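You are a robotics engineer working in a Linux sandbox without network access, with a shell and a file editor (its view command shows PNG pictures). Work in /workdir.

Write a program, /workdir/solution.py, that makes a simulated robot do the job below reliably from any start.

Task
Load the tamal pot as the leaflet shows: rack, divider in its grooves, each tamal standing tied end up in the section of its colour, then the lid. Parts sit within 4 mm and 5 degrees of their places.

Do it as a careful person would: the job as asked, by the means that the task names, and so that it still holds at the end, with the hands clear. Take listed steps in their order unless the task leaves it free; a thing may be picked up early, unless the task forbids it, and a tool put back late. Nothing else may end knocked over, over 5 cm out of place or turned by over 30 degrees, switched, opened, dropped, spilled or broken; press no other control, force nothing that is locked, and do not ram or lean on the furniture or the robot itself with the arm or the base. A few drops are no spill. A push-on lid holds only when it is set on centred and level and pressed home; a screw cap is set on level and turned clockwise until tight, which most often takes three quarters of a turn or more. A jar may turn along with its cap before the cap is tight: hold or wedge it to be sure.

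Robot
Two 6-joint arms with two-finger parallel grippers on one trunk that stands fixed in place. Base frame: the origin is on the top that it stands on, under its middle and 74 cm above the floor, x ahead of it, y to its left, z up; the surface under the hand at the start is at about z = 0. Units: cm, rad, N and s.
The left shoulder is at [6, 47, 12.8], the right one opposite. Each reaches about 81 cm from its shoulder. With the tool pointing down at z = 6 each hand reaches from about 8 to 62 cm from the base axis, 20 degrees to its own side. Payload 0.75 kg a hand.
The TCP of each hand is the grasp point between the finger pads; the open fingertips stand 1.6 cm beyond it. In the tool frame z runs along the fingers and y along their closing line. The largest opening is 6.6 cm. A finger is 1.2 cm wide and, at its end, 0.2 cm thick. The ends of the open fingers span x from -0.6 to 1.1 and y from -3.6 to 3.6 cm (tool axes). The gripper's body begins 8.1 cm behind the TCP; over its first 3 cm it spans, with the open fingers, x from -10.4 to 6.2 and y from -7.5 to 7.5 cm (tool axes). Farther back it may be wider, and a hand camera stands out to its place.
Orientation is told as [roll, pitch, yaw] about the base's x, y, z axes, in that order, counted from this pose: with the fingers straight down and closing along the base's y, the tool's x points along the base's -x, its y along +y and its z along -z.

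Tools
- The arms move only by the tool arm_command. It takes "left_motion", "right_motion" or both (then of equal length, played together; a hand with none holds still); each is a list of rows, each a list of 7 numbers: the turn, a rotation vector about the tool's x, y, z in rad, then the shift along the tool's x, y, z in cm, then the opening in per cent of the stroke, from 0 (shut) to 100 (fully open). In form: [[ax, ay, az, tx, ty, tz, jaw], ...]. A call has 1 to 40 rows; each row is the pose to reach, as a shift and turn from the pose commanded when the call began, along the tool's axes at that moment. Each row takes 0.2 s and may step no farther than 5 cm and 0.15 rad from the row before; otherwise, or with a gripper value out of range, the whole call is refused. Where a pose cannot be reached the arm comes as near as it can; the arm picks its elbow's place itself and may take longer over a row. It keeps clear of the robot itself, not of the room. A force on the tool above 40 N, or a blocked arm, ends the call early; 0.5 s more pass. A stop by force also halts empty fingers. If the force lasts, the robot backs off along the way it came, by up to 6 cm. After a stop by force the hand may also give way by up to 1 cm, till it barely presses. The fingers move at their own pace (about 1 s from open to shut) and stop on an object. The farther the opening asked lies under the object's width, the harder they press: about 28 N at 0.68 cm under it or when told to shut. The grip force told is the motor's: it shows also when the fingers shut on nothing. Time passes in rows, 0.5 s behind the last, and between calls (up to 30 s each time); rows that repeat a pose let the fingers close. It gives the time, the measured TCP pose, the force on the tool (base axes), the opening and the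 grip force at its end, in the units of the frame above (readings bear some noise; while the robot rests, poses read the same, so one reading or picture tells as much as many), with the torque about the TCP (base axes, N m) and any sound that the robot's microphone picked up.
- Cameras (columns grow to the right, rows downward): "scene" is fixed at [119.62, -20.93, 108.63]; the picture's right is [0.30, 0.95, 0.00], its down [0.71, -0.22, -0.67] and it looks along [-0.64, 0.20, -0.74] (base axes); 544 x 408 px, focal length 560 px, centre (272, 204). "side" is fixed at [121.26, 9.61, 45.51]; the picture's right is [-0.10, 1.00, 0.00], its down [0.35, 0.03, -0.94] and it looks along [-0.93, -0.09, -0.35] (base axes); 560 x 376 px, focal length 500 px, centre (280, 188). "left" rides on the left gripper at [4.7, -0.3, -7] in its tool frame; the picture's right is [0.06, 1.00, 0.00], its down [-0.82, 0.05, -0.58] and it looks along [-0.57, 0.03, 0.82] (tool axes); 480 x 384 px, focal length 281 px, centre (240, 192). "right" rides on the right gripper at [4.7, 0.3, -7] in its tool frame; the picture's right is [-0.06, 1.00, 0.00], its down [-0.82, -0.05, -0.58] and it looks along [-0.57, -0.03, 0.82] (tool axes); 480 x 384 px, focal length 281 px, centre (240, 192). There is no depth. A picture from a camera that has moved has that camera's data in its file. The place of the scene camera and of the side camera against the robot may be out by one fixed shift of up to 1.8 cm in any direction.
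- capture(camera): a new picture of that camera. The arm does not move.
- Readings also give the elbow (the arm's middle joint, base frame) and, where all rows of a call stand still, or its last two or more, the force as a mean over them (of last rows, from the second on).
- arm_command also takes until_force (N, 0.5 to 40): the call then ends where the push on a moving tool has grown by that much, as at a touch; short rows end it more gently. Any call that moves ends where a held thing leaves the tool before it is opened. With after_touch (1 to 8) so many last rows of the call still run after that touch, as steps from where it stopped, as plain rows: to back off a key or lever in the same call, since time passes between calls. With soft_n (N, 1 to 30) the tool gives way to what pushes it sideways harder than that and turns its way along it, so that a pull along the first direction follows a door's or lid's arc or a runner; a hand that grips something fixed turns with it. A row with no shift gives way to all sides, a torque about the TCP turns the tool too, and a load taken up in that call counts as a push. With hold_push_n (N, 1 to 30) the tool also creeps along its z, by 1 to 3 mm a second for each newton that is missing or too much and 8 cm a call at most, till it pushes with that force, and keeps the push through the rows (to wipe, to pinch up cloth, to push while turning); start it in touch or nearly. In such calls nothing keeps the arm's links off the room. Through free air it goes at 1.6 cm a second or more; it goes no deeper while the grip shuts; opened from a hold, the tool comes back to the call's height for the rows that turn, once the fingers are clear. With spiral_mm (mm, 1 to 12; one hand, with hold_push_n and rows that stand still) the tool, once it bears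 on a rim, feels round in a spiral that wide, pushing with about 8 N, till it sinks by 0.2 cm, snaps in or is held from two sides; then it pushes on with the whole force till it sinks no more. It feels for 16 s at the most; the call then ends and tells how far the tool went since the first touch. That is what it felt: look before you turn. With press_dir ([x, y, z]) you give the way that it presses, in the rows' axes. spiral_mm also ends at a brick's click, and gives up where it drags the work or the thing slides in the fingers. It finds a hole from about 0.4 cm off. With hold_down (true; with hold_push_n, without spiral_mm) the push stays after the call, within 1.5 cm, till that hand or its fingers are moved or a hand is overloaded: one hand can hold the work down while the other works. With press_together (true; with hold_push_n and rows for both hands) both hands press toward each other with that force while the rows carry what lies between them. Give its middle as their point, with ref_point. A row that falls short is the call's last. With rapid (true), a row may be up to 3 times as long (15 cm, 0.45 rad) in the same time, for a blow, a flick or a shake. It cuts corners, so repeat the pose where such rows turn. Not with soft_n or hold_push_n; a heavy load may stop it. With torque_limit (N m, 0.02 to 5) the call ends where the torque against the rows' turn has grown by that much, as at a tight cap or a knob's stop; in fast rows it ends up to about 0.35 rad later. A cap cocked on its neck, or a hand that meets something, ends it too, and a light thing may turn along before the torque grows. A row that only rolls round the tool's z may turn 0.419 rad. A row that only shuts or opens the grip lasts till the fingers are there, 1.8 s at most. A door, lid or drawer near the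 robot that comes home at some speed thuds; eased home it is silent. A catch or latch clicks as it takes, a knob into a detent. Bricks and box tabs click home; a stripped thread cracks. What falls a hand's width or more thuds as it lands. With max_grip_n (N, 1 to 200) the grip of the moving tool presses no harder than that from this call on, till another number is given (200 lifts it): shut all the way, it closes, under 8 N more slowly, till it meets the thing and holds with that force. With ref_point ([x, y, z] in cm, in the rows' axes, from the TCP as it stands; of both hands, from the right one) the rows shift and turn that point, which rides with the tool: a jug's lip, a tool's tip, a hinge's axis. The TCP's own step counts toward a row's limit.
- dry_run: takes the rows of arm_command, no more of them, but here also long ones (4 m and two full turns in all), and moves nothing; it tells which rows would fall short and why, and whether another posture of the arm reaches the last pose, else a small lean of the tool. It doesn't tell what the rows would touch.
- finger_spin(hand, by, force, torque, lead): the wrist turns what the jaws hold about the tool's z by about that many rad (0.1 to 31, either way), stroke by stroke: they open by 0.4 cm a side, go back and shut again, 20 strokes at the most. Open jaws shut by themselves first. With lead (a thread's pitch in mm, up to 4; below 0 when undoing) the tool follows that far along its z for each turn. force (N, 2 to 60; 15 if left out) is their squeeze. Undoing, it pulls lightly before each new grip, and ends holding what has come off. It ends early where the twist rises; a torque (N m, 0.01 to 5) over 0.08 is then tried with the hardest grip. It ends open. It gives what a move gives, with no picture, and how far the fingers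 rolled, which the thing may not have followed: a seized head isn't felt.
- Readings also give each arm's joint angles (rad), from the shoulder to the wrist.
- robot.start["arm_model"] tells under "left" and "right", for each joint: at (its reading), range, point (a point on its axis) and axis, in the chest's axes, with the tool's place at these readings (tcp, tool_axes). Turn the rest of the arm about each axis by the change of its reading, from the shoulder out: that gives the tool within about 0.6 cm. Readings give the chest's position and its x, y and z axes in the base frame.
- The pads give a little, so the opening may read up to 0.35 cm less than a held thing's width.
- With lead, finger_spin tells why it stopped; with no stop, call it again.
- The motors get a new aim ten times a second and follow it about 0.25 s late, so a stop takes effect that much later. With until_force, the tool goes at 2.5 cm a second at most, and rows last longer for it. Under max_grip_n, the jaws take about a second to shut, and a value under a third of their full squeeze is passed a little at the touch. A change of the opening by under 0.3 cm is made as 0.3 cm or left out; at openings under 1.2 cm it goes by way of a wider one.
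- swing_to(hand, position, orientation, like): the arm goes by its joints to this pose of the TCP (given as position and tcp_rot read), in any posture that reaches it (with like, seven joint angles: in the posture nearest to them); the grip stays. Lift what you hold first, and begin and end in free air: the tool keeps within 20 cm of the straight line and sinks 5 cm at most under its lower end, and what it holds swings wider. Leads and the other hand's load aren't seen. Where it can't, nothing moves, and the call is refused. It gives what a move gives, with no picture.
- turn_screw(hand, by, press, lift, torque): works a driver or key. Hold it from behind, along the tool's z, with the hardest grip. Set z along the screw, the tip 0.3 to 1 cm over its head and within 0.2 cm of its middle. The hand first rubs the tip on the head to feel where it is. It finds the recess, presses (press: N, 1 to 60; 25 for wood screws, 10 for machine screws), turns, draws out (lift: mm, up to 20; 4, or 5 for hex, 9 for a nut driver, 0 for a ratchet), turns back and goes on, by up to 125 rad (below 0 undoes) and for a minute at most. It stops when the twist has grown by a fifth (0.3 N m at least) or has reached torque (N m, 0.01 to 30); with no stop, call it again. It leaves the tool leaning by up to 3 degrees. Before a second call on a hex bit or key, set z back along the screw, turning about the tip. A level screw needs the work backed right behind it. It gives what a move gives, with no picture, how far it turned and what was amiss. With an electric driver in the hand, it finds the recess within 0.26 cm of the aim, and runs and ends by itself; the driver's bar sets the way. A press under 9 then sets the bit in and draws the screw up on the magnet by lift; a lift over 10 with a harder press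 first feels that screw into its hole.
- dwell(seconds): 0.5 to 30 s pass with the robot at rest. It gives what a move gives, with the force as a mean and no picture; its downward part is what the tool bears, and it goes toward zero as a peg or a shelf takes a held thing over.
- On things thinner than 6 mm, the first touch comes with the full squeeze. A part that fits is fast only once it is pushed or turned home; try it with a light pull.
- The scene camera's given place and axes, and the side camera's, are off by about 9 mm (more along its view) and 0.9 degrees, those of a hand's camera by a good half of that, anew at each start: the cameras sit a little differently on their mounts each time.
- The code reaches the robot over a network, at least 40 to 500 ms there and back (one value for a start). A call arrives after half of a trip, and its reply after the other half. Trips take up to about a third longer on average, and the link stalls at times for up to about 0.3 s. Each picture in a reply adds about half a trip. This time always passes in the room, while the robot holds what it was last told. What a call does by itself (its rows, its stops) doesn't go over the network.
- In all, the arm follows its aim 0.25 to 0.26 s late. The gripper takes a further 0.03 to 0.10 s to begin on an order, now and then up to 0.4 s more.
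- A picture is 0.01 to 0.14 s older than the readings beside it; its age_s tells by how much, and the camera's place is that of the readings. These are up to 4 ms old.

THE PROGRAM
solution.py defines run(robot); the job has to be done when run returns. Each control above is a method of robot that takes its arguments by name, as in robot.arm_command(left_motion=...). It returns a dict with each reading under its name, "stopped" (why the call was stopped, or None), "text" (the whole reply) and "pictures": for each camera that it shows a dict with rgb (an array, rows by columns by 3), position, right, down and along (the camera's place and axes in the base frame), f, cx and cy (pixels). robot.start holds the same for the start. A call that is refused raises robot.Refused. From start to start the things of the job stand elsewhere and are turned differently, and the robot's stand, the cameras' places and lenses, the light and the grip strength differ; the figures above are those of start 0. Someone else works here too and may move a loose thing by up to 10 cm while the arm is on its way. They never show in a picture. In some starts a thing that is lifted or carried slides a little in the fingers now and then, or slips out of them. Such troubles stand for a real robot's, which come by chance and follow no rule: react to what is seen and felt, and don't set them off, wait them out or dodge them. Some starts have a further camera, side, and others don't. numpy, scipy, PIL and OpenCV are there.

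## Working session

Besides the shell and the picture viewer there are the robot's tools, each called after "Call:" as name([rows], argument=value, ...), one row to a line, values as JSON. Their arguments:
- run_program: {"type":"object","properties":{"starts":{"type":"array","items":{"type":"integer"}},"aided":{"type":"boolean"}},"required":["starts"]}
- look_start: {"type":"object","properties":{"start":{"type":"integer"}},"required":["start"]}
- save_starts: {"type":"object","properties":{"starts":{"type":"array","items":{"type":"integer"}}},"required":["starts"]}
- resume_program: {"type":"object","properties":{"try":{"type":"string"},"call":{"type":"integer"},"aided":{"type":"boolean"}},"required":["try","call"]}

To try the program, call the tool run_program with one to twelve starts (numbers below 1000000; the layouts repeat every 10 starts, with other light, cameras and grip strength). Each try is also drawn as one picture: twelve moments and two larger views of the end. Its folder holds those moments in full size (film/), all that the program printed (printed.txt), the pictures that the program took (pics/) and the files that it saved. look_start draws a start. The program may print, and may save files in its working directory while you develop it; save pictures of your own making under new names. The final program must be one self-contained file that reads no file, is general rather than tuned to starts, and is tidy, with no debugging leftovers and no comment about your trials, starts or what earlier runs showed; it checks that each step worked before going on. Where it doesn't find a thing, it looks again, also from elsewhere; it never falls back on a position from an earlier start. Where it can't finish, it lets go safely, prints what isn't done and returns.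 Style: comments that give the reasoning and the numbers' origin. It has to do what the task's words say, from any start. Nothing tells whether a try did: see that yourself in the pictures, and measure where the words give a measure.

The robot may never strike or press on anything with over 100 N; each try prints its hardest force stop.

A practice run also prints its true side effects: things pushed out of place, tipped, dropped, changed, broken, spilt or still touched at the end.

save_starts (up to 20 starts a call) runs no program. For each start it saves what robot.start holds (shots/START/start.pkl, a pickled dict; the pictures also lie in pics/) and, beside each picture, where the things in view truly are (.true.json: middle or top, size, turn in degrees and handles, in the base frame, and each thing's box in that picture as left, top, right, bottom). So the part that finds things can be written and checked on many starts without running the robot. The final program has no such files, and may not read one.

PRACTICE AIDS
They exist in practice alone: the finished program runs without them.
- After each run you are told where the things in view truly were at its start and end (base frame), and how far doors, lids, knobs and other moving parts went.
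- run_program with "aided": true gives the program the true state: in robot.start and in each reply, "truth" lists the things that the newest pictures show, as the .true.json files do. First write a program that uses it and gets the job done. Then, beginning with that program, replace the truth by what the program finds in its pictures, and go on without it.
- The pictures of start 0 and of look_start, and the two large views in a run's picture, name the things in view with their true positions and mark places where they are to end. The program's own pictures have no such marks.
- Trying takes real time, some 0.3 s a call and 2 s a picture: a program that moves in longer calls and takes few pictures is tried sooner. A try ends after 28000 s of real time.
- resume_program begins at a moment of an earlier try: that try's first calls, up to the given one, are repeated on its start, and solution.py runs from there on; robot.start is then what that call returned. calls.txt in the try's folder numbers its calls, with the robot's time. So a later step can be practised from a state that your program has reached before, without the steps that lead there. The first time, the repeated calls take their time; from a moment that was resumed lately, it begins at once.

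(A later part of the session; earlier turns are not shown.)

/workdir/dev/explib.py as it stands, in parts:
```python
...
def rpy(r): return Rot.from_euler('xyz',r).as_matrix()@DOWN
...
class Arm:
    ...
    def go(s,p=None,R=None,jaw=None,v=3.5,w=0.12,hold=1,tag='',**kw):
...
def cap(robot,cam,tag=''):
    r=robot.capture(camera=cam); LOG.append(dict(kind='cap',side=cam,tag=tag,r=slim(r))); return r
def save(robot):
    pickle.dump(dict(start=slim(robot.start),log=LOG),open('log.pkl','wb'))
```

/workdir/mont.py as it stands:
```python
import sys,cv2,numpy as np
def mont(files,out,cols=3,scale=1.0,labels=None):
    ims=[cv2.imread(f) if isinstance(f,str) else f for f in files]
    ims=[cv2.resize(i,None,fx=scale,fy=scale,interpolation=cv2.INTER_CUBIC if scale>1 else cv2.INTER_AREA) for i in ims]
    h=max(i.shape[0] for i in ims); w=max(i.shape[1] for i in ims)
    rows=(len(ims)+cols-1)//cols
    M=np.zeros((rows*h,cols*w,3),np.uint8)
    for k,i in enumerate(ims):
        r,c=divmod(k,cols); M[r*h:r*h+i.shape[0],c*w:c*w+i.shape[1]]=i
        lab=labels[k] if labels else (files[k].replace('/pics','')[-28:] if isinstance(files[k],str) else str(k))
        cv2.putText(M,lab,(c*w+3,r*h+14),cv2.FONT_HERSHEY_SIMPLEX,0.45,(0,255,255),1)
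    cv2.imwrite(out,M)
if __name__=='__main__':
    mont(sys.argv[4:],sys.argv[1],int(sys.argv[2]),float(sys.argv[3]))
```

View /workdir/tmp/m.png

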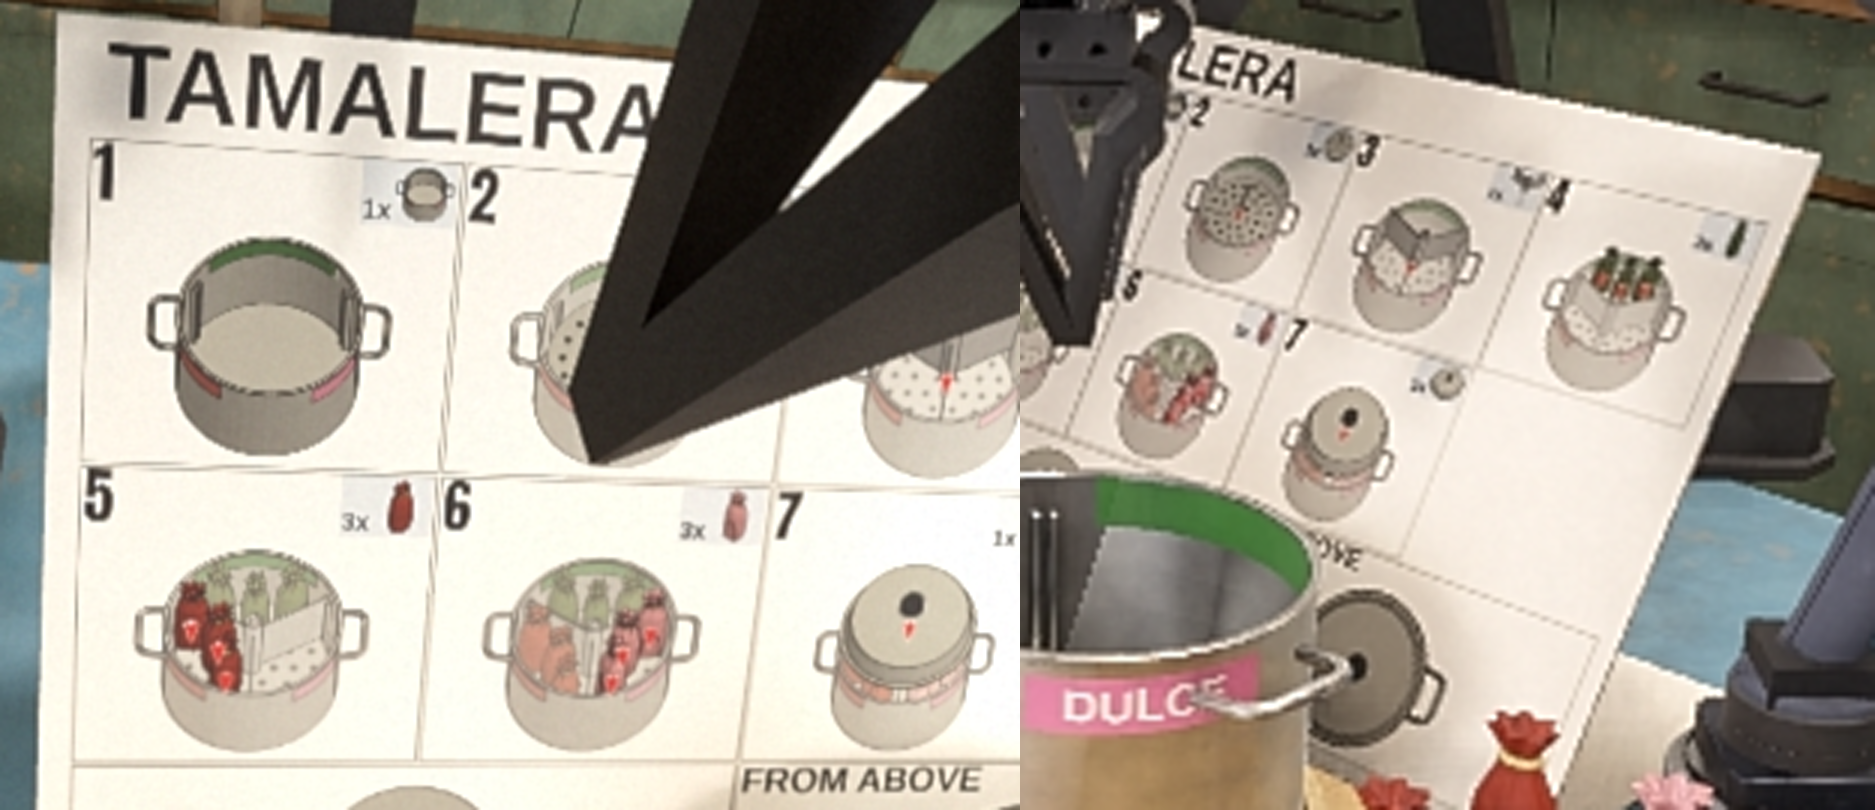

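```bash
cd /workdir; cat > dev/t1.py <<'E'
import cv2,numpy as np,json
from scipy.optimize import least_squares
from scipy.spatial.transform import Rotation as Rot
def load(p):
    j=json.load(open(p+'.json')); im=cv2.imread(p+'.png')
    return im,np.array(j['position']),np.array([j['right'],j['down'],j['along']]).T,j['f'],np.array([j['cx'],j['cy']])
def blobs(im):
    g=cv2.cvtColor(im,cv2.COLOR_BGR2GRAY).astype(np.float32)
    bg=cv2.morphologyEx(g,cv2.MORPH_CLOSE,cv2.getStructuringElement(cv2.MORPH_ELLIPSE,(17,17)))
    d=1-g/np.maximum(bg,1)
    n,l,st,c=cv2.connectedComponentsWithStats(((d>0.35)&(bg>90)).astype(np.uint8))
    out=[]
    for i in range(1,n):
        x,y,w,h,a=st[i]
        if 10<a<200 and a>0.6*w*h and max(w,h)<2*min(w,h): out.append((*c[i],a))
    return np.array(out)
if __name__=='__main__':
  for p in ['runs/003_start9/pics/031_right','runs/003_start9/pics/028_right']:
    im,C,R,f,c=load(p); b=blobs(im)
    d=(R@np.c_[(b[:,:2]+0.5-c)/f,np.ones(len(b))].T).T
    P=C+d*((3.7-C[2])/d[:,2])[:,None]
    m=np.median(P,0); k=np.linalg.norm(P-m,axis=1)<8; P=P[k]; b=b[k]; m=P.mean(0)
    r=np.linalg.norm(P-m,axis=1); o=np.argsort(r)
    print(m,len(P)); print(np.c_[r[o],np.degrees(np.arctan2(*(P-m)[o][:,1::-1].T))].round(1).tolist())
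E
python3 dev/t1.py; python3 - <<'E'
import cv2,numpy as np
def crop(p,x0,y0,x1,y1,s):
    return cv2.resize(cv2.imread(p)[y0:y1,x0:x1],None,fx=s,fy=s,interpolation=cv2.INTER_CUBIC)
from mont import mont
mont([crop('shots/3/pics/000_side.png',50,140,260,300,4),crop('shots/3/pics/000_side.png',240,150,450,310,4),crop('shots/19/pics/000_side.png',120,140,330,300,4),crop('shots/9/pics/000_side.png',290,195,500,355,4)],'tmp/m.png',2)
E
```

```text
[ 43.20558321 -18.91940229   3.7       ] 36
[[2.1, 13.8], [2.2, -106.9], [2.2, -46.1], [2.2, -167.3], [2.2, 74.0], [2.2, 133.1], [4.2, 73.6], [4.2, -167.2], [4.2, 13.6], [4.2, 43.6], [4.2, 103.5], [4.2, -106.7], [4.2, 162.9], [4.2, -137.0], [4.2, 133.1], [4.2, -76.4], [4.2, -16.6], [4.2, -46.4], [6.1, 73.6], [6.1, 53.5], [6.2, 113.4], [6.2, 93.5], [6.2, 173.0], [6.2, 133.2], [6.2, 153.0], [6.2, 33.6], [6.2, -167.1], [6.2, 13.5], [6.2, -147.0], [6.2, -126.8], [6.2, -106.7], [6.2, -6.5], [6.2, -26.6], [6.2, -46.6], [6.3, -86.7], [6.3, -66.4]]
[ 43.36284154 -18.82991828   3.7       ] 35
[[2.1, -104.7], [2.1, -167.1], [2.2, 132.3], [2.2, 73.2], [2.2, -44.0], [4.1, -136.3], [4.2, -167.0], [4.2, -105.4], [4.2, 162.9], [4.2, 103.8], [4.2, 73.7], [4.2, -74.6], [4.2, 133.5], [4.2, 43.8], [4.3, 14.1], [4.3, -44.9], [4.3, -15.5], [6.2, -146.5], [6.2, -125.9], [6.2, -166.9], [6.2, 74.0], [6.2, -105.4], [6.2, 173.2], [6.2, 93.9], [6.2, 153.3], [6.2, 113.9], [6.2, 53.8], [6.2, 133.6], [6.3, -84.9], [6.3, 33.6], [6.3, 13.6], [6.3, -65.0], [6.4, -45.3], [6.4, -7.5], [6.4, -25.7]]
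```

View /workdir/tmp/m.png

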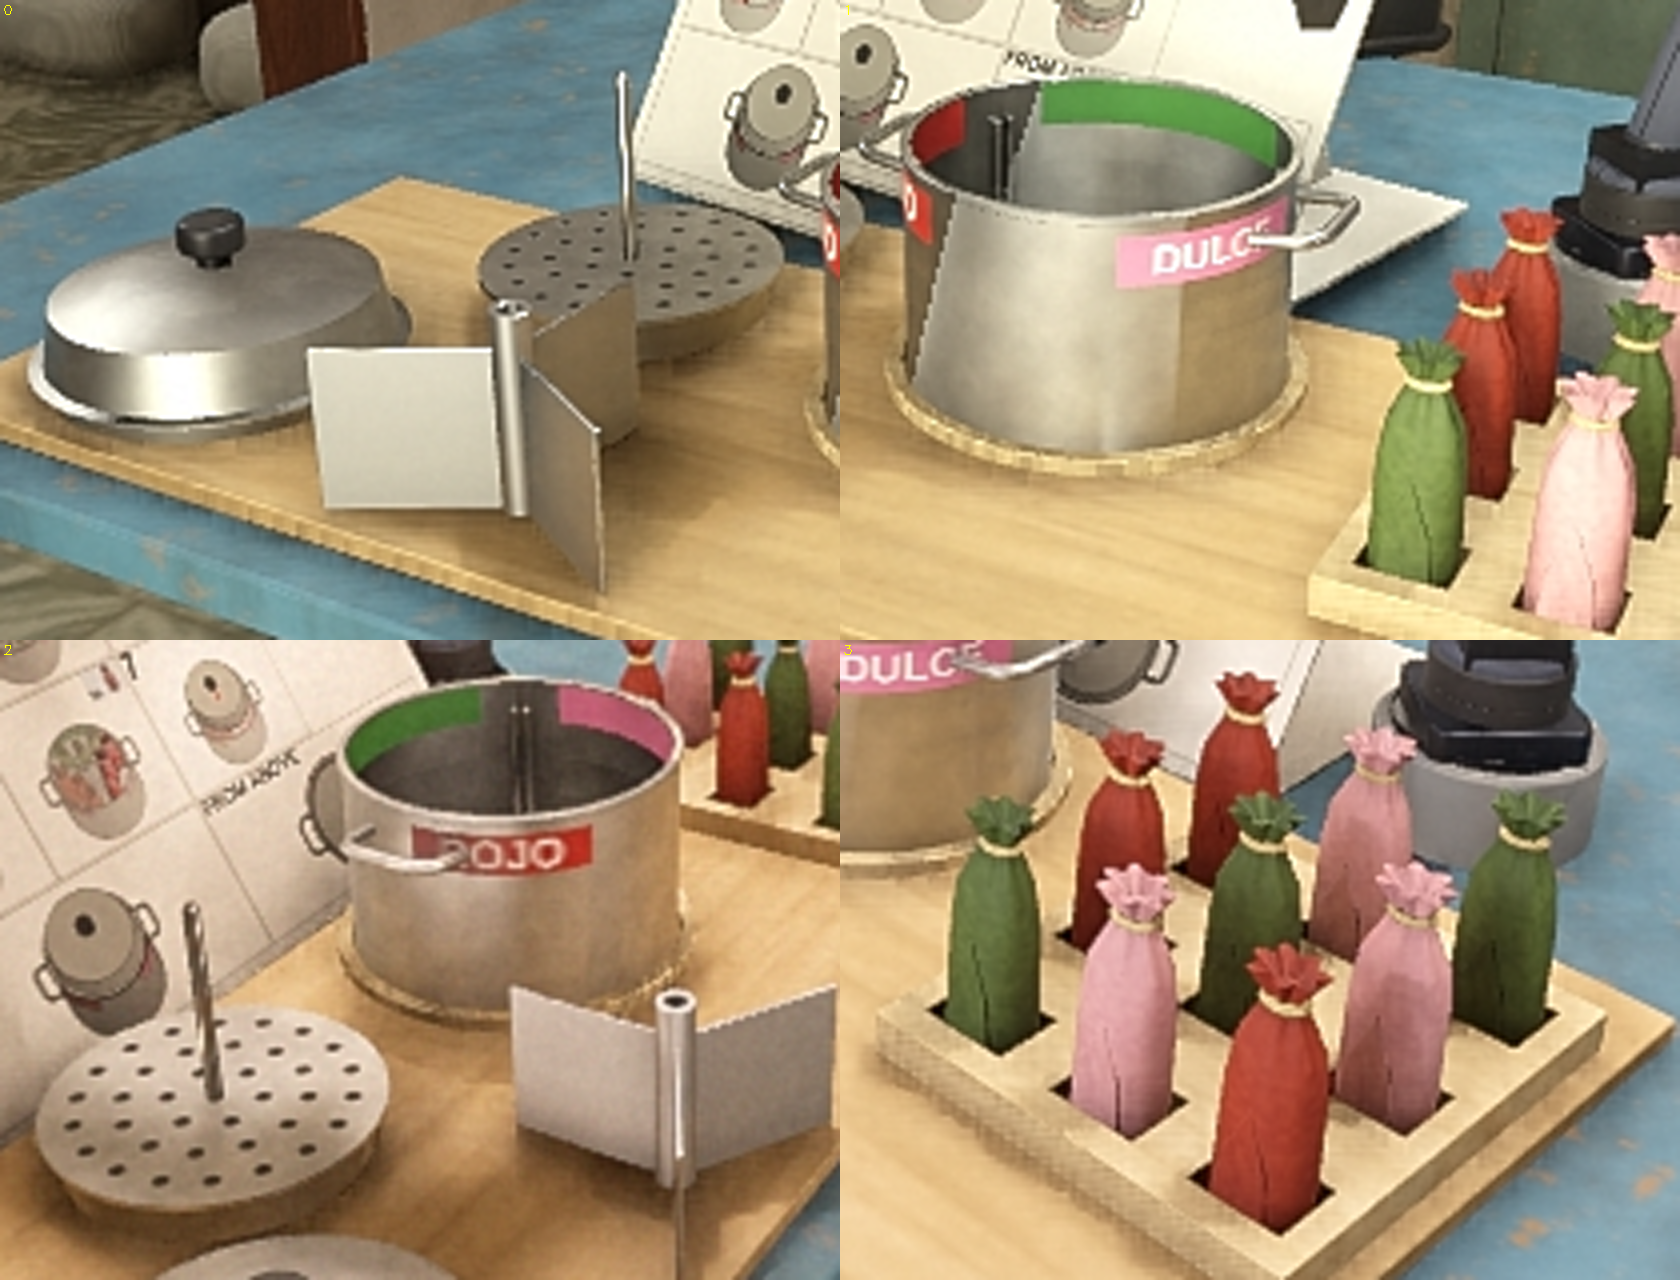

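```bash
cd /workdir; cat > dev/kin.py <<'E'
import numpy as np
from scipy.spatial.transform import Rotation as Rot
def rotvec(v):
    a=np.linalg.norm(v)
    if a<1e-12: return np.eye(3)
    x,y,z=np.asarray(v)/a; K=np.array([[0,-z,y],[z,0,-x],[-y,x,0]])
    return np.eye(3)+np.sin(a)*K+(1-np.cos(a))*K@K
def logrot(R): return Rot.from_matrix(R).as_rotvec()
def hand(yaw,tilt,roll=0):
    """tool leaning outward by tilt toward heading yaw (deg)"""
    return rotvec([0,0,np.radians(yaw)])@rotvec([0,-np.radians(tilt),0])@rotvec([np.radians(roll),0,0])@np.diag([-1.,1,-1])
class Kin:
    J=[0,1,3,4,5,6]
    def __init__(s,start,side):
        m=start['arm_model'][side]; A=np.array(start['chest axes']).T; o=np.array(start['chest position'])
        s.at=np.array(m['at'])[s.J]; s.rng=np.array(m['range'])[s.J]
        s.pt=np.array(m['point'])[s.J]@A.T+o; s.ax=np.array(m['axis'])[s.J]@A.T; s.ax/=np.linalg.norm(s.ax,axis=1)[:,None]
        s.tcp=A@np.array(m['tcp'])+o; U,_,V=np.linalg.svd(A@np.array(m['tool_axes']).T); s.R=U@V
    def fk(s,q):
        R=np.eye(3); t=np.zeros(3); P=[];Ax=[]
        for i in range(6):
            P.append(R@s.pt[i]+t); Ax.append(R@s.ax[i])
            Ri=rotvec(s.ax[i]*(q[i]-s.at[i])); t=t+R@(s.pt[i]-Ri@s.pt[i]); R=R@Ri
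        return R@s.tcp+t,R@s.R,np.array(P),np.array(Ax)
    def ik(s,p,R,q):
        q=np.array(q,float)
        for it in range(40):
            p0,R0,P,A=s.fk(q); e=np.r_[p-p0,20*logrot(R@R0.T)]
            if np.abs(e).max()<0.01: return q
            J=np.vstack([np.cross(A,p0-P).T,20*A.T])
            d=np.linalg.solve(J.T@J+0.3*np.eye(6),J.T@e); d*=min(1,0.4/np.abs(d).max())
            q=np.clip(q+d,s.rng[:,0],s.rng[:,1])
        return None
E
cat > dev/t2.py <<'E'
import pickle,sys; sys.path.insert(0,'dev')
from kin import *
from explib import rpy
np.set_printoptions(precision=2,suppress=True,linewidth=150)
D=pickle.load(open('runs/003_start9/log.pkl','rb'))
K={s:Kin(D['start'],s) for s in('left','right')}
for e in D['log']:
    if e['kind']=='go':
        s=e['side']; q=np.array(e['r'][s+'_joint angles'])[Kin.J]; p,R,P,A=K[s].fk(q)
        print(s,q,p-e['r'][s+'_position'],np.degrees(logrot(R@rpy(e['r'][s+'_tcp_rot']).T)),P[2]-e['r'][s+'_elbow'])
for s in K: print(np.linalg.norm(np.diff(np.vstack([K[s].pt,K[s].tcp]),axis=0),axis=1))
def t(s,p,yaw,tilt):
    q=K[s].ik(np.array(p,float),hand(yaw,tilt),[0.7,0.3,1.2,0,1.3,0])
    print(s,p,yaw,tilt,None if q is None else (q,K[s].fk(q)[2][2]))
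for tilt in (25,35,45,55): t('right',[62.8,-16.8,8],30,tilt); t('right',[62.8,-16.8,14],30,tilt); t('right',[28,-1,22],30,tilt)
for tilt in (0,10,20): t('right',[42.8,-18,12.5],50,tilt); t('right',[28,-1,12.5],50,tilt); t('right',[28,-1,26],50,tilt)
for tilt in (10,20,30): t('left',[50.2,3.2,10],-25,tilt); t('left',[50.2,3.2,18],-25,tilt); t('left',[28,-1,25],-85,tilt);t('left',[28,-1,12],-85,tilt)
E
python3 dev/t2.py
```

```text
right [ 1.1   0.74  0.23 -0.    2.17  1.09] [0.02 0.01 0.  ] [-0.04  0.02  0.  ] [0.01 0.03 0.02]
right [1.13 0.64 0.64 0.25 1.99 1.22] [0.07 0.03 0.  ] [ 0.04 -0.09 -0.09] [ 0.01  0.02 -0.05]
right [1.   0.83 0.45 0.45 2.09 1.18] [-0.02  0.03  0.02] [ 0.06  0.01 -0.07] [-0.03 -0.01  0.02]
right [0.97 0.29 0.95 0.01 1.91 0.97] [ 0.05 -0.02  0.02] [ 0.06 -0.07 -0.09] [ 0.04 -0.07 -0.03]
right [0.74 0.24 1.34 0.01 1.55 0.74] [-0.03  0.01  0.01] [-0.   -0.03 -0.06] [-0.06 -0.03  0.03]
right [0.57 0.7  0.61 0.3  2.18 0.69] [ 0.03 -0.02 -0.  ] [-0.06 -0.1  -0.03] [-0.03  0.03 -0.  ]
right [0.57 0.87 0.25 0.07 2.06 0.59] [-0.02 -0.02 -0.03] [ 0.01  0.04 -0.01] [-0.02  0.05 -0.04]
right [0.57 0.86 0.23 0.07 2.06 0.59] [-0.01 -0.06  0.03] [-0.03 -0.03 -0.07] [-0.02  0.02  0.04]
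right [0.58 0.84 0.26 0.07 2.04 0.59] [-0.01 -0.01  0.01] [ 0.05 -0.01 -0.09] [-0.05 -0.   -0.05]
right [0.47 0.4  0.81 0.07 1.96 0.97] [-0.03 -0.01  0.01] [ 0.01 -0.03  0.05] [-0.   -0.02 -0.02]
right [0.49 0.24 1.04 0.06 1.87 2.74] [ 0.02  0.01 -0.03] [-0.03  0.   -0.04] [0.04 0.04 0.04]
right [0.62 0.37 0.92 0.02 2.19 2.98] [ 0.01 -0.04  0.04] [ 0.04 -0.07 -0.12] [-0.03 -0.05  0.04]
right [0.24 0.08 1.16 0.12 1.87 0.73] [-0.03  0.   -0.03] [ 0.01  0.11 -0.03] [-0.01 -0.01 -0.02]
left [ 0.98 -0.35  1.89 -0.01  1.6  -0.58] [-0.    0.03 -0.01] [ 0.02  0.06 -0.07] [0.04 0.04 0.03]
left [ 1.09 -0.33  1.99 -0.01  1.47 -1.26] [-0.02 -0.03  0.01] [-0.05 -0.   -0.05] [0.05 0.06 0.02]
left [ 1.51 -0.17  1.85 -0.34  1.75 -0.86] [ 0.01  0.01 -0.01] [-0.04  0.02  0.04] [-0.03 -0.02 -0.01]
[ 4.8  30.59 20.   10.   10.47  9.5 ]
[ 4.8  30.59 20.   10.   10.47  9.5 ]
right [62.8, -16.8, 8] 30 25 (array([ 0.48,  0.82,  0.84,  0.02,  1.04, -0.05]), array([ 29.04, -34.9 ,  28.86]))
right [62.8, -16.8, 14] 30 25 (array([ 0.48,  0.83,  0.63,  0.02,  1.25, -0.04]), array([ 29.1 , -34.87,  28.76]))
right [28, -1, 22] 30 25 (array([ 1.23,  0.29,  1.27, -0.29,  1.25,  0.75]), array([ 10.74, -33.52,  39.85]))
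right [62.8, -16.8, 8] 30 35 (array([ 0.48,  0.7 ,  1.13,  0.04,  0.71, -0.06]), array([ 27.15, -35.96,  31.94]))
right [62.8, -16.8, 14] 30 35 (array([ 0.48,  0.65,  1.  ,  0.03,  0.87, -0.06]), array([ 26.38, -36.36,  32.97]))
right [28, -1, 22] 30 35 (array([ 1.28,  0.21,  1.44, -0.47,  1.07,  0.9 ]), array([  9.49, -35.37,  40.87]))
right [62.8, -16.8, 8] 30 45 (array([ 0.48,  0.63,  1.33,  0.08,  0.4 , -0.11]), array([ 25.94, -36.64,  33.54]))
right [62.8, -16.8, 14] 30 45 (array([ 0.48,  0.56,  1.24,  0.06,  0.56, -0.08]), array([ 24.66, -37.31,  35.01]))
right [28, -1, 22] 30 45 (array([ 1.32,  0.16,  1.59, -0.69,  0.91,  1.1 ]), array([  8.58, -36.7 ,  41.48]))
right [62.8, -16.8, 8] 30 55 (array([ 0.48,  0.6 ,  1.48,  0.37,  0.11, -0.4 ]), array([ 25.41, -36.97,  34.2 ]))
right [62.8, -16.8, 14] 30 55 (array([ 0.48,  0.51,  1.42,  0.15,  0.26, -0.18]), array([ 23.68, -37.86,  36.02]))
right [28, -1, 22] 30 55 (array([ 1.37,  0.13,  1.72, -0.99,  0.82,  1.38]), array([  7.98, -37.41,  41.78]))
right [42.8, -18, 12.5] 50 0 (array([ 0.67,  0.41,  1.35, -0.  ,  1.39, -0.21]), array([ 19.64, -36.25,  37.97]))
right [28, -1, 12.5] 50 0 (array([1.12, 0.57, 1.09, 0.  , 1.49, 0.25]), array([ 15.1 , -27.97,  34.95]))
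right [28, -1, 26] 50 0 None
right [42.8, -18, 12.5] 50 10 (array([ 0.65,  0.3 ,  1.53,  0.04,  1.15, -0.24]), array([ 17.49, -38.24,  39.76]))
right [28, -1, 12.5] 50 10 (array([ 1.14,  0.44,  1.31, -0.05,  1.23,  0.28]), array([ 13.51, -30.52,  37.45]))
right [28, -1, 26] 50 10 (array([ 1.14,  0.47,  0.8 , -0.05,  1.7 ,  0.26]), array([ 13.88, -29.72,  36.78]))
right [42.8, -18, 12.5] 50 20 (array([ 0.63,  0.2 ,  1.7 ,  0.1 ,  0.9 , -0.29]), array([ 15.53, -40.01,  41.01]))
right [28, -1, 12.5] 50 20 (array([ 1.16,  0.33,  1.5 , -0.12,  0.97,  0.34]), array([ 12.13, -32.79,  39.19]))
right [28, -1, 26] 50 20 (array([ 1.16,  0.31,  1.08, -0.1 ,  1.41,  0.29]), array([ 11.89, -33.36,  39.54]))
left [50.2, 3.2, 10] -25 10 None
left [50.2, 3.2, 18] -25 10 None
left [28, -1, 25] -85 10 (array([ 1.12,  0.57,  0.67,  0.06,  1.74, -0.35]), array([15.3 , 27.93, 34.83]))
left [28, -1, 12] -85 10 (array([ 1.12,  0.51,  1.21,  0.06,  1.26, -0.38]), array([14.71, 29.13, 36.05]))
left [50.2, 3.2, 10] -25 20 (array([ 0.82,  0.81,  0.77, -0.14,  1.24,  0.41]), array([23.6 , 28.06, 29.15]))
left [50.2, 3.2, 18] -25 20 None
left [28, -1, 25] -85 20 (array([ 1.09,  0.39,  1.  ,  0.13,  1.43, -0.39]), array([13.82, 31.97, 38.27]))
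left [28, -1, 12] -85 20 (array([ 1.09,  0.41,  1.41,  0.15,  1.01, -0.45]), array([13.99, 31.64, 38.01]))
left [50.2, 3.2, 10] -25 30 (array([ 0.84,  0.67,  1.07, -0.25,  0.93,  0.51]), array([21.54, 29.51, 32.5 ]))
left [50.2, 3.2, 18] -25 30 (array([ 0.84,  0.66,  0.84, -0.22,  1.17,  0.44]), array([21.3 , 29.79, 32.93]))
left [28, -1, 25] -85 30 (array([ 1.06,  0.26,  1.24,  0.22,  1.17, -0.46]), array([12.61, 35.12, 40.2 ]))
left [28, -1, 12] -85 30 (array([ 1.06,  0.33,  1.59,  0.3 ,  0.77, -0.59]), array([13.41, 33.67, 39.31]))
```

```bash
cd /workdir; cat > dev/e2.py <<'E'
def okpath(A,K,p,R):
    q=np.array(A.r[A.side+'_joint angles'])[Kin.J]; a=logrot(A.cR.T@R)
    for u in np.linspace(0,1,12)[1:]:
        q=K.ik(A.cp+(np.array(p)-A.cp)*u,A.cR@rotvec(a*u),q)
        if q is None: return False
        if q[2]<0.3 or (A.side=='right' and K.fk(q)[2][2][2]<min(33,A.r['right_elbow'][2]-0.3)): return False
    return True
def run(robot):
    try:
        R=Arm(robot,'right'); L=Arm(robot,'left'); K={s:Kin(robot.start,s) for s in('left','right')}
        def v(A,p,yaw,tilt,tag,roll=0,pic=True,**kw):
            M=hand(yaw,tilt,roll)
            if not okpath(A,K[A.side],p,M): print('SKIP',tag,p,yaw,tilt); return
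            A.go(p,M,tag=tag,hold=2,**kw)
            if pic: cap(robot,A.side,tag)
        v(R,[30,-12,26],20,0,'via',pic=False)
        for i,(p,y,t) in enumerate([([37,-22,22],30,0),([38,-21,18],30,0),([39,-20,18],45,-15),([33,-24,17],30,15),([38,-21,18],30,0),([36,-18,20],0,0),([42,-24,20],90,0),([46,-24,19],130,0),([47,-18,19],170,10),([42,-24,20],90,0),([38,-21,18],30,0),([38,-13,20],-45,0),([42,-12,20],-85,0),([38,-21,18],30,0)]):
            v(R,p,y,t,f'rack{i}')
        for i,d in enumerate([[.1,0,0],[.2,0,0],[.4,0,0],[.8,0,0],[.4,0,0],[0,0,0],[0,.2,0],[0,.5,0],[0,0,0],[0,0,.2],[0,0,.5],[0,0,0],[0,0,-.5],[0,0,0]]):
            v(R,np.array([38,-21,18])+d,30,0,f'step{i}',pic=i in(3,5,7,10,12))
        for j in (50,20,0,100): R.go(jaw=j,hold=5); cap(robot,'right',f'jaw{j}')
        v(R,[44,-20,20],20,10,'via',pic=False)
        v(R,[52,-20,17],20,15,'lid0'); v(R,[57,-19,14],20,28,'lid1'); v(R,[56,-20,10],25,45,'lid2'); v(R,[52,-20,17],20,15,'via',pic=False)
        v(R,[44,-10,20],60,15,'div0'); v(R,[36,-12,24],60,10,'via',pic=False)
        v(R,[25,-9,24],65,0,'pot0'); v(R,[26,-6,19],65,0,'pot1'); v(R,[26,-7,20],65,-10,'pot2'); v(R,[22,-4,20],20,0,'pot3'); v(R,[30,-7,20],110,0,'pot4'); v(R,[26,-4,13],65,0,'pot5'); v(R,[26,-6,22],65,0,'via',pic=False)
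        v(R,[36,-22,27],30,0,'via',pic=False)
        v(L,[26,12,25],-65,5,'via',pic=False)
        v(L,[25,6,22],-65,0,'pot6');v(L,[26,4,18],-65,0,'pot7');v(L,[22,2,19],-20,0,'pot8');v(L,[31,5,19],-110,0,'pot9')
        v(L,[38,14,22],-45,5,'via',pic=False)
        v(L,[42,11,18],-45,5,'div1'); v(L,[44,8,15],-45,12,'div2'); v(L,[44,6,14],-15,15,'div3');v(L,[47,11,14],-75,15,'div4'); v(L,[38,14,9],-45,45,'div5');v(L,[38,14,22],-45,10,'via',pic=False)
        v(L,[24,30,22],-135,0,'via',pic=False)
        v(L,[18,24,22],-135,0,'tray0'); v(L,[16,22,22],-135,-15,'tray1'); v(L,[25,30,14],-135,20,'tray2'); v(L,[26,32,10],-135,45,'tray3'); v(L,[22,28,22],-135,0,'via',pic=False)
        for j in (50,20,0,100): L.go(jaw=j,hold=5); cap(robot,'left',f'jaw{j}')
    finally: save(robot)
E
cat dev/explib.py dev/kin.py dev/e2.py > solution.py
```

```text
(no output)
```

Call:
run_program(starts=[4], aided=true)

```text
start 4: the program ran to its end; ended at 167 s after 118 calls; force stops 0; side effects: none; picture: runs/004_start4/film.png
truly, at the start (base frame, cm): steaming rack middle [42.8, -18.0, 7.5], turned 135.0 degrees; pot divider middle [50.2, 3.2, 5.8], turned -165.0 degrees; green tamal middle [13.4, 19.1, 6.4], turned 135.0 degrees; green tamal middle [22.6, 19.8, 6.4], turned 135.0 degrees; green tamal middle [4.2, 18.4, 6.4], turned 135.0 degrees; red tamal middle [14.1, 28.3, 6.4], turned 135.0 degrees; red tamal middle [12.7, 9.9, 6.4], turned 135.0 degrees; red tamal middle [17.7, 14.8, 6.4], turned 135.0 degrees; pink tamal middle [18.4, 24.0, 6.4], turned 135.0 degrees; pink tamal middle [9.2, 23.3, 6.4], turned 135.0 degrees; pink tamal middle [8.5, 14.1, 6.4], turned 135.0 degrees; domed lid middle [62.8, -16.8, 5.0], turned 135.0 degrees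; tamal pot middle [27.9, -1.1, 7.0], turned 135.0 degrees; tamal work board middle [36.4, -0.4, 1.5], turned 135.0 degrees; leaflet middle [24.4, -30.6, 13.3], turned 132.0 degrees
truly, at the end (base frame, cm): steaming rack middle [42.8, -18.0, 7.5], turned 135.0 degrees; pot divider middle [50.2, 3.2, 5.8], turned -165.0 degrees; green tamal middle [13.4, 19.1, 6.4], turned 135.0 degrees; green tamal middle [22.6, 19.8, 6.4], turned 135.0 degrees; green tamal middle [4.2, 18.4, 6.4], turned 135.0 degrees; red tamal middle [14.1, 28.3, 6.4], turned 135.0 degrees; red tamal middle [12.7, 9.9, 6.4], turned 135.0 degrees; red tamal middle [17.7, 14.8, 6.4], turned 135.0 degrees; pink tamal middle [18.4, 24.0, 6.4], turned 135.0 degrees; pink tamal middle [9.2, 23.3, 6.4], turned 135.0 degrees; pink tamal middle [8.5, 14.1, 6.4], turned 135.0 degrees; domed lid middle [62.8, -16.8, 5.0], turned 135.0 degrees; leaflet middle [24.4, -30.6, 13.3], turned 132.0 degrees; tamal pot middle [27.9, -1.1, 7.0], turned 135.0 degrees; tamal work board middle [36.4, -0.4, 1.5], turned 135.0 degrees
 6. 22.] err [ 0.    0.29 -0.18] [ 0.6 -0.5  0.1] F [-1.8  4.6 -1. ] gap 6.59 0.0 stop None []
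pot7 left t 113.9 cmd [26.  4. 18.] err [-0.04  0.24  0.13] [ 0.3 -0.6  0.1] F [-1.3  1.   0.2] gap 6.59 0.1 stop None []
pot8 left t 116.8 cmd [22.  2. 19.] err [ 0.25  0.03 -0.11] [ 0.5 -0.6  0.1] F [0.9 0.2 0.3] gap 6.59 0.1 stop None []
pot9 left t 121.1 cmd [31.  5. 19.] err [-0.15  0.1  -0.09] [ 0.6 -0.5 -0. ] F [-1.4  3.6 -0.3] gap 6.59 0.0 stop None []
via left t 124.7 cmd [38. 14. 22.] err [-0.03 -0.3  -0.6 ] [ 0.7  0.3 -0.6] F [ 2.3 -3.8  1.8] gap 6.59 0.0 stop None []
div1 left t 126.2 cmd [42. 11. 18.] err [-0.28 -0.02  0.27] [ 0.3 -0.1 -0. ] F [-4.2  3.  -1.3] gap 6.59 0.1 stop None []
div2 left t 128.2 cmd [44.  8. 15.] err [0.26 0.32 0.44] [ 0.2 -0.1  0. ] F [ 0.1  0.3 -0.1] gap 6.59 0.1 stop None []
div3 left t 130.7 cmd [44.  6. 14.] err [ 0.07  0.23 -0.08] [ 0.4  0.2 -0. ] F [-2.8  3.6 -1.2] gap 6.59 0.1 stop None []
div4 left t 134.0 cmd [47. 11. 14.] err [-0.04  0.07 -0.65] [0.9 0.4 0.5] F [-2.2  0.7 -0.9] gap 6.59 0.1 stop None []
div5 left t 137.0 cmd [38. 14.  9.] err [ 0.32  0.14 -0.64] [0.7 0.  0.2] F [ 2.3 -1.5 -1.1] gap 6.59 0.0 stop None []
via left t 139.7 cmd [38. 14. 22.] err [0.05 0.26 0.05] [ 0.6 -0.1  0.5] F [-2.6  3.3 -1.3] gap 6.59 0.0 stop None []
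via left t 143.7 cmd [24. 30. 22.] err [ 0.25 -0.05  0.  ] [-0.2 -0.4  0.9] F [ 2.3 -2.4  0.9] gap 6.59 0.1 stop None []
tray0 left t 145.5 cmd [18. 24. 22.] err [ 0.04  0.25 -0.18] [ 0.5 -0.5 -0.1] F [-0.4  1.3 -1.8] gap 6.59 0.0 stop None []
tray1 left t 147.6 cmd [16. 22. 22.] err [-0.02  0.18 -0.2 ] [ 0.5 -0.7 -0.1] F [ 0.   3.4 -2.1] gap 6.59 0.1 stop None []
tray2 left t 150.3 cmd [25. 30. 14.] err [ 0.16 -0.15  0.25] [ 0.  -0.9  0.2] F [-0.1 -0.6  1. ] gap 6.59 0.1 stop None []
tray3 left t 152.7 cmd [26. 32. 10.] err [ 0.25 -0.17  0.34] [-0.2 -1.2  0.1] F [ 0.9 -0.1  1.1] gap 6.59 0.0 stop None []
via left t 155.6 cmd [22. 28. 22.] err [-0.12  0.21 -0.43] [0.5 0.1 0.1] F [-0.8  1.3 -1.4] gap 6.59 0.0 stop None []
 left t 158.0 cmd [22. 28. 22.] err [-0.07  0.21 -0.36] [ 0.5 -0.1  0.1] F [ 0.1  0.1 -0.6] gap 3.3 0.2 stop None []
 left t 160.5 cmd [22. 28. 22.] err [-0.09  0.22 -0.31] [ 0.5 -0.1  0. ] F [-0.6  0.7 -1.5] gap 1.31 0.0 stop None []
 left t 163.0 cmd [22. 28. 22.] err [-0.09  0.18 -0.25] [ 0.4 -0.   0.1] F [-0.3  0.6 -0.7] gap 0.0 25.0 stop None []
 left t 166.1 cmd [22. 28. 22.] err [-0.08  0.24 -0.21] [ 0.6 -0.2  0. ] F [ 0.   1.5 -1.8] gap 6.59 0.0 stop None []
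```

```bash
cd /workdir; grep -E "SKIP|step|stop [^N]" runs/004_start4/printed.txt | cut -c1-130; cat > dev/util.py <<'E'
import sys,pickle,cv2,numpy as np,json,glob
sys.path.insert(0,'/workdir'); sys.path.insert(0,'/workdir/dev')
from mont import mont
from kin import *
from scipy.optimize import least_squares
np.set_printoptions(precision=2,suppress=True,linewidth=170)
def caps(run):
    D=pickle.load(open(f'/workdir/runs/{run}/log.pkl','rb')); out={}; last={}
    for e in D['log']:
        if e['kind']=='go': last=e['r']
        else:
            p=dict(e['r']['pictures'][e['side']]); p['last']=last; p['truth']=e['r'].get('truth'); p['side']=e['side']
            p['R']=np.array([p['right'],p['down'],p['along']]).T; U,_,V=np.linalg.svd(p['R']); p['R']=U@V; p['C']=np.array(p['position']); p['bgr']=np.ascontiguousarray(p['rgb'][...,::-1])
            out[e['tag'] if e['tag'] not in out else e['tag']+'L']=p
    return D,out
def proj(P,C,R,f,cx,cy):
    X=(np.asarray(P)-C)@R
    return np.c_[f*X[:,0]/X[:,2]+cx-0.5,f*X[:,1]/X[:,2]+cy-0.5]
E
cat > dev/t3.py <<'E'
from util import *
from t1 import blobs
D,V=caps('004_start4')
def holes(r,z,c=(42.8,-18.0),yaw=135):
    return np.array([[c[0]+r[k]*np.cos(np.radians(yaw+360*i/n)),c[1]+r[k]*np.sin(np.radians(yaw+360*i/n)),z] for k,n in enumerate((6,12,18)) for i in range(n)])
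from scipy.spatial import cKDTree
for k,p in V.items():
    if not(k.startswith('rack') or k.startswith('step')): continue
    b=blobs(p['bgr'])[:,:2]; T=cKDTree(b); H=holes((2.2,4.2,6.2),3.7)
    best=None
    for dx in np.arange(-2.5,2.5,.2):
        for dy in np.arange(-2.5,2.5,.2):
            u=proj(H,p['C']+[dx,dy,0],p['R'],p['f'],p['cx'],p['cy']); s=np.minimum(T.query(u)[0],6).sum()
            if best is None or s<best[0]: best=(s,dx,dy)
    x=np.array([best[1],best[2],0,0,0,0.])
    f=lambda x:proj(H,p['C']+x[:3],rotvec(np.radians(x[3:]))@p['R'],p['f'],p['cx'],p['cy'])
    for th in(6,4,2,1.2):
        d,i=T.query(f(x)); m=d<th
        s=least_squares(lambda x:(f(x)[m]-b[i[m]]).ravel(),x); x=s.x
    q=np.array(p['last']['right_joint angles'])[Kin.J]
    print(k,m.sum(),'rms %.2f'%np.sqrt((s.fun**2).mean()),'dC',x[:3],'dR',x[3:],'| cam frame',p['R'].T@x[:3],p['R'].T@x[3:],q)
E
cd dev; python3 t3.py
```

```text
SKIP rack8 [47, -18, 19] 170 10
step0 right t 41.4 cmd [ 38.1 -21.   18. ] err [-0.01  0.17 -0.33] [0.2 0.4 0. ] F [2.1 2.1 0.3] gap 6.59 0.0 stop None []
step1 right t 42.8 cmd [ 38.2 -21.   18. ] err [-0.09  0.13 -0.32] [0.2 0.4 0. ] F [2.1 1.4 0.8] gap 6.59 0.2 stop None []
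step2 right t 44.1 cmd [ 38.4 -21.   18. ] err [-0.23  0.   -0.33] [0.2 0.4 0. ] F [-0.6  0.2 -1.2] gap 6.59 0.0 stop None []
step3 right t 45.5 cmd [ 38.8 -21.   18. ] err [-0.29  0.02  0.15] [0.6 0.1 0. ] F [-2.7 -1.6 -0.9] gap 6.59 0.0 stop None []
step4 right t 47.2 cmd [ 38.4 -21.   18. ] err [0.12 0.02 0.15] [0.6 0.1 0. ] F [-1.   0.3 -0.5] gap 6.59 0.0 stop None []
step5 right t 48.6 cmd [ 38. -21.  18.] err [ 0.29 -0.04 -0.19] [0.3 0.3 0. ] F [2.1 1.6 0.5] gap 6.59 0.0 stop None []
step6 right t 50.3 cmd [ 38.  -20.8  18. ] err [ 0.18 -0.11 -0.21] [0.3 0.3 0. ] F [1.8 0.5 0. ] gap 6.59 0.1 stop None []
step7 right t 51.7 cmd [ 38.  -20.5  18. ] err [ 0.09 -0.26 -0.18] [0.3 0.3 0. ] F [ 0.7  0.3 -0.9] gap 6.59 0.1 stop None []
step8 right t 53.4 cmd [ 38. -21.  18.] err [ 0.    0.17 -0.39] [0.2 0.4 0. ] F [2.3 1.7 0.7] gap 6.59 0.0 stop None []
step9 right t 54.8 cmd [ 38.  -21.   18.2] err [-0.07  0.13 -0.56] [ 0.1  0.6 -0. ] F [2.  1.7 0.3] gap 6.59 0.0 stop None []
step10 right t 56.1 cmd [ 38.  -21.   18.5] err [-0.21 -0.03 -0.69] [-0.3  1.   0. ] F [-0.7 -0.7 -1.8] gap 6.59 0.1 stop None []
step11 right t 57.9 cmd [ 38. -21.  18.] err [ 0.01  0.18 -0.18] [0.4 0.4 0. ] F [2.6 2.5 0.2] gap 6.59 0.0 stop None []
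step12 right t 59.2 cmd [ 38.  -21.   17.5] err [-0.02  0.13 -0.05] [0.4 0.3 0. ] F [2.3 2.1 0.9] gap 6.59 0.0 stop None []
step13 right t 61.0 cmd [ 38. -21.  18.] err [-0.15 -0.01 -0.53] [0.1 0.7 0. ] F [ 0.  -0.3 -1. ] gap 6.59 0.0 stop None []
rack0 33 rms 0.15 dC [-0.83  0.43  0.35] dR [ 3.01 -0.75 -1.99] | cam frame [ 0.76 -0.26 -0.6 ] [-2.01  0.81  2.98] [0.68 0.15 1.42 0.01 1.58 0.16]
rack1 35 rms 0.14 dC [-0.88  0.4   0.28] dR [ 3.14 -0.83 -2.21] | cam frame [ 0.75 -0.33 -0.58] [-2.16  0.69  3.21] [0.68 0.18 1.49 0.01 1.46 0.16]
rack2 32 rms 0.16 dC [-0.84  0.24  0.14] dR [ 2.98 -1.08 -1.91] | cam frame [ 0.73 -0.4  -0.3 ] [-2.76  0.76  2.35] [ 0.69  0.42  1.16 -0.02  1.82 -0.09]
rack3 34 rms 0.12 dC [-1.05  0.44  0.35] dR [ 3.27 -0.47 -2.32] | cam frame [ 0.88 -0.22 -0.79] [-1.94 -0.01  3.54] [ 0.73 -0.15  1.96 -0.06  1.08  0.23]
rack4 34 rms 0.16 dC [-0.9   0.38  0.29] dR [ 3.1  -0.89 -2.21] | cam frame [ 0.75 -0.35 -0.6 ] [-2.21  0.66  3.16] [0.68 0.17 1.51 0.01 1.46 0.15]
rack5 35 rms 0.17 dC [-0.74  0.68  0.47] dR [ 2.93 -0.57 -2.07] | cam frame [ 0.64 -0.36 -0.83] [-0.41  1.24  3.39] [0.76 0.19 1.42 0.01 1.54 0.76]
rack6 33 rms 0.14 dC [-0.74 -0.21  0.19] dR [ 3.27 -1.02 -2.05] | cam frame [ 0.73 -0.09 -0.3 ] [-3.34 -1.85  1.17] [ 0.57  0.22  1.37  0.01  1.55 -1.  ]
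rack7 30 rms 0.16 dC [-0.4  -0.42  0.35] dR [ 3.16 -0.97 -1.97] | cam frame [ 0.57  0.12 -0.34] [-1.94 -3.32  0.04] [ 0.52  0.35  1.21  0.01  1.58 -1.75]
rack9 33 rms 0.15 dC [-0.72 -0.21  0.19] dR [ 3.35 -0.99 -2.07] | cam frame [ 0.71 -0.1  -0.3 ] [-3.42 -1.83  1.2 ] [ 0.56  0.25  1.36  0.01  1.54 -1.01]
rack10 34 rms 0.16 dC [-0.87  0.4   0.31] dR [ 3.08 -0.9  -2.22] | cam frame [ 0.75 -0.32 -0.58] [-2.22  0.67  3.14] [0.67 0.2  1.48 0.01 1.47 0.14]
rack11 33 rms 0.14 dC [-0.34  0.79  0.63] dR [ 2.65 -0.24 -1.86] | cam frame [ 0.27 -0.31 -0.98] [1.83 0.53 2.63] [0.81 0.38 1.15 0.01 1.62 1.59]
rack12 34 rms 0.14 dC [-0.07  0.49  0.74] dR [ 2.84 -0.27 -1.6 ] | cam frame [-0.05  0.02 -0.89] [ 2.83 -0.6   1.53] [0.77 0.53 0.9  0.   1.71 2.25]
rack13 35 rms 0.18 dC [-0.89  0.42  0.31] dR [ 3.05 -0.86 -2.25] | cam frame [ 0.77 -0.32 -0.6 ] [-2.15  0.64  3.17] [0.68 0.2  1.49 0.01 1.46 0.16]
step3 33 rms 0.15 dC [-0.87  0.39  0.29] dR [ 3.12 -0.87 -2.2 ] | cam frame [ 0.74 -0.33 -0.58] [-2.2   0.69  3.16] [0.67 0.2  1.47 0.01 1.47 0.14]
step5 33 rms 0.16 dC [-0.9   0.4   0.31] dR [ 3.04 -0.94 -2.23] | cam frame [ 0.77 -0.33 -0.6 ] [-2.23  0.62  3.13] [0.67 0.2  1.49 0.01 1.46 0.15]
step7 35 rms 0.15 dC [-0.85  0.43  0.32] dR [ 3.01 -0.81 -2.24] | cam frame [ 0.77 -0.29 -0.59] [-2.09  0.63  3.16] [0.68 0.2  1.49 0.01 1.46 0.16]
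step10 35 rms 0.15 dC [-0.82  0.37  0.31] dR [ 3.13 -0.82 -2.19] | cam frame [ 0.7  -0.29 -0.57] [-2.15  0.78  3.17] [0.68 0.19 1.49 0.01 1.48 0.16]
step12 35 rms 0.14 dC [-0.87  0.37  0.28] dR [ 3.18 -0.84 -2.26] | cam frame [ 0.72 -0.34 -0.58] [-2.2   0.73  3.25] [0.68 0.19 1.5  0.01 1.45 0.16]
```

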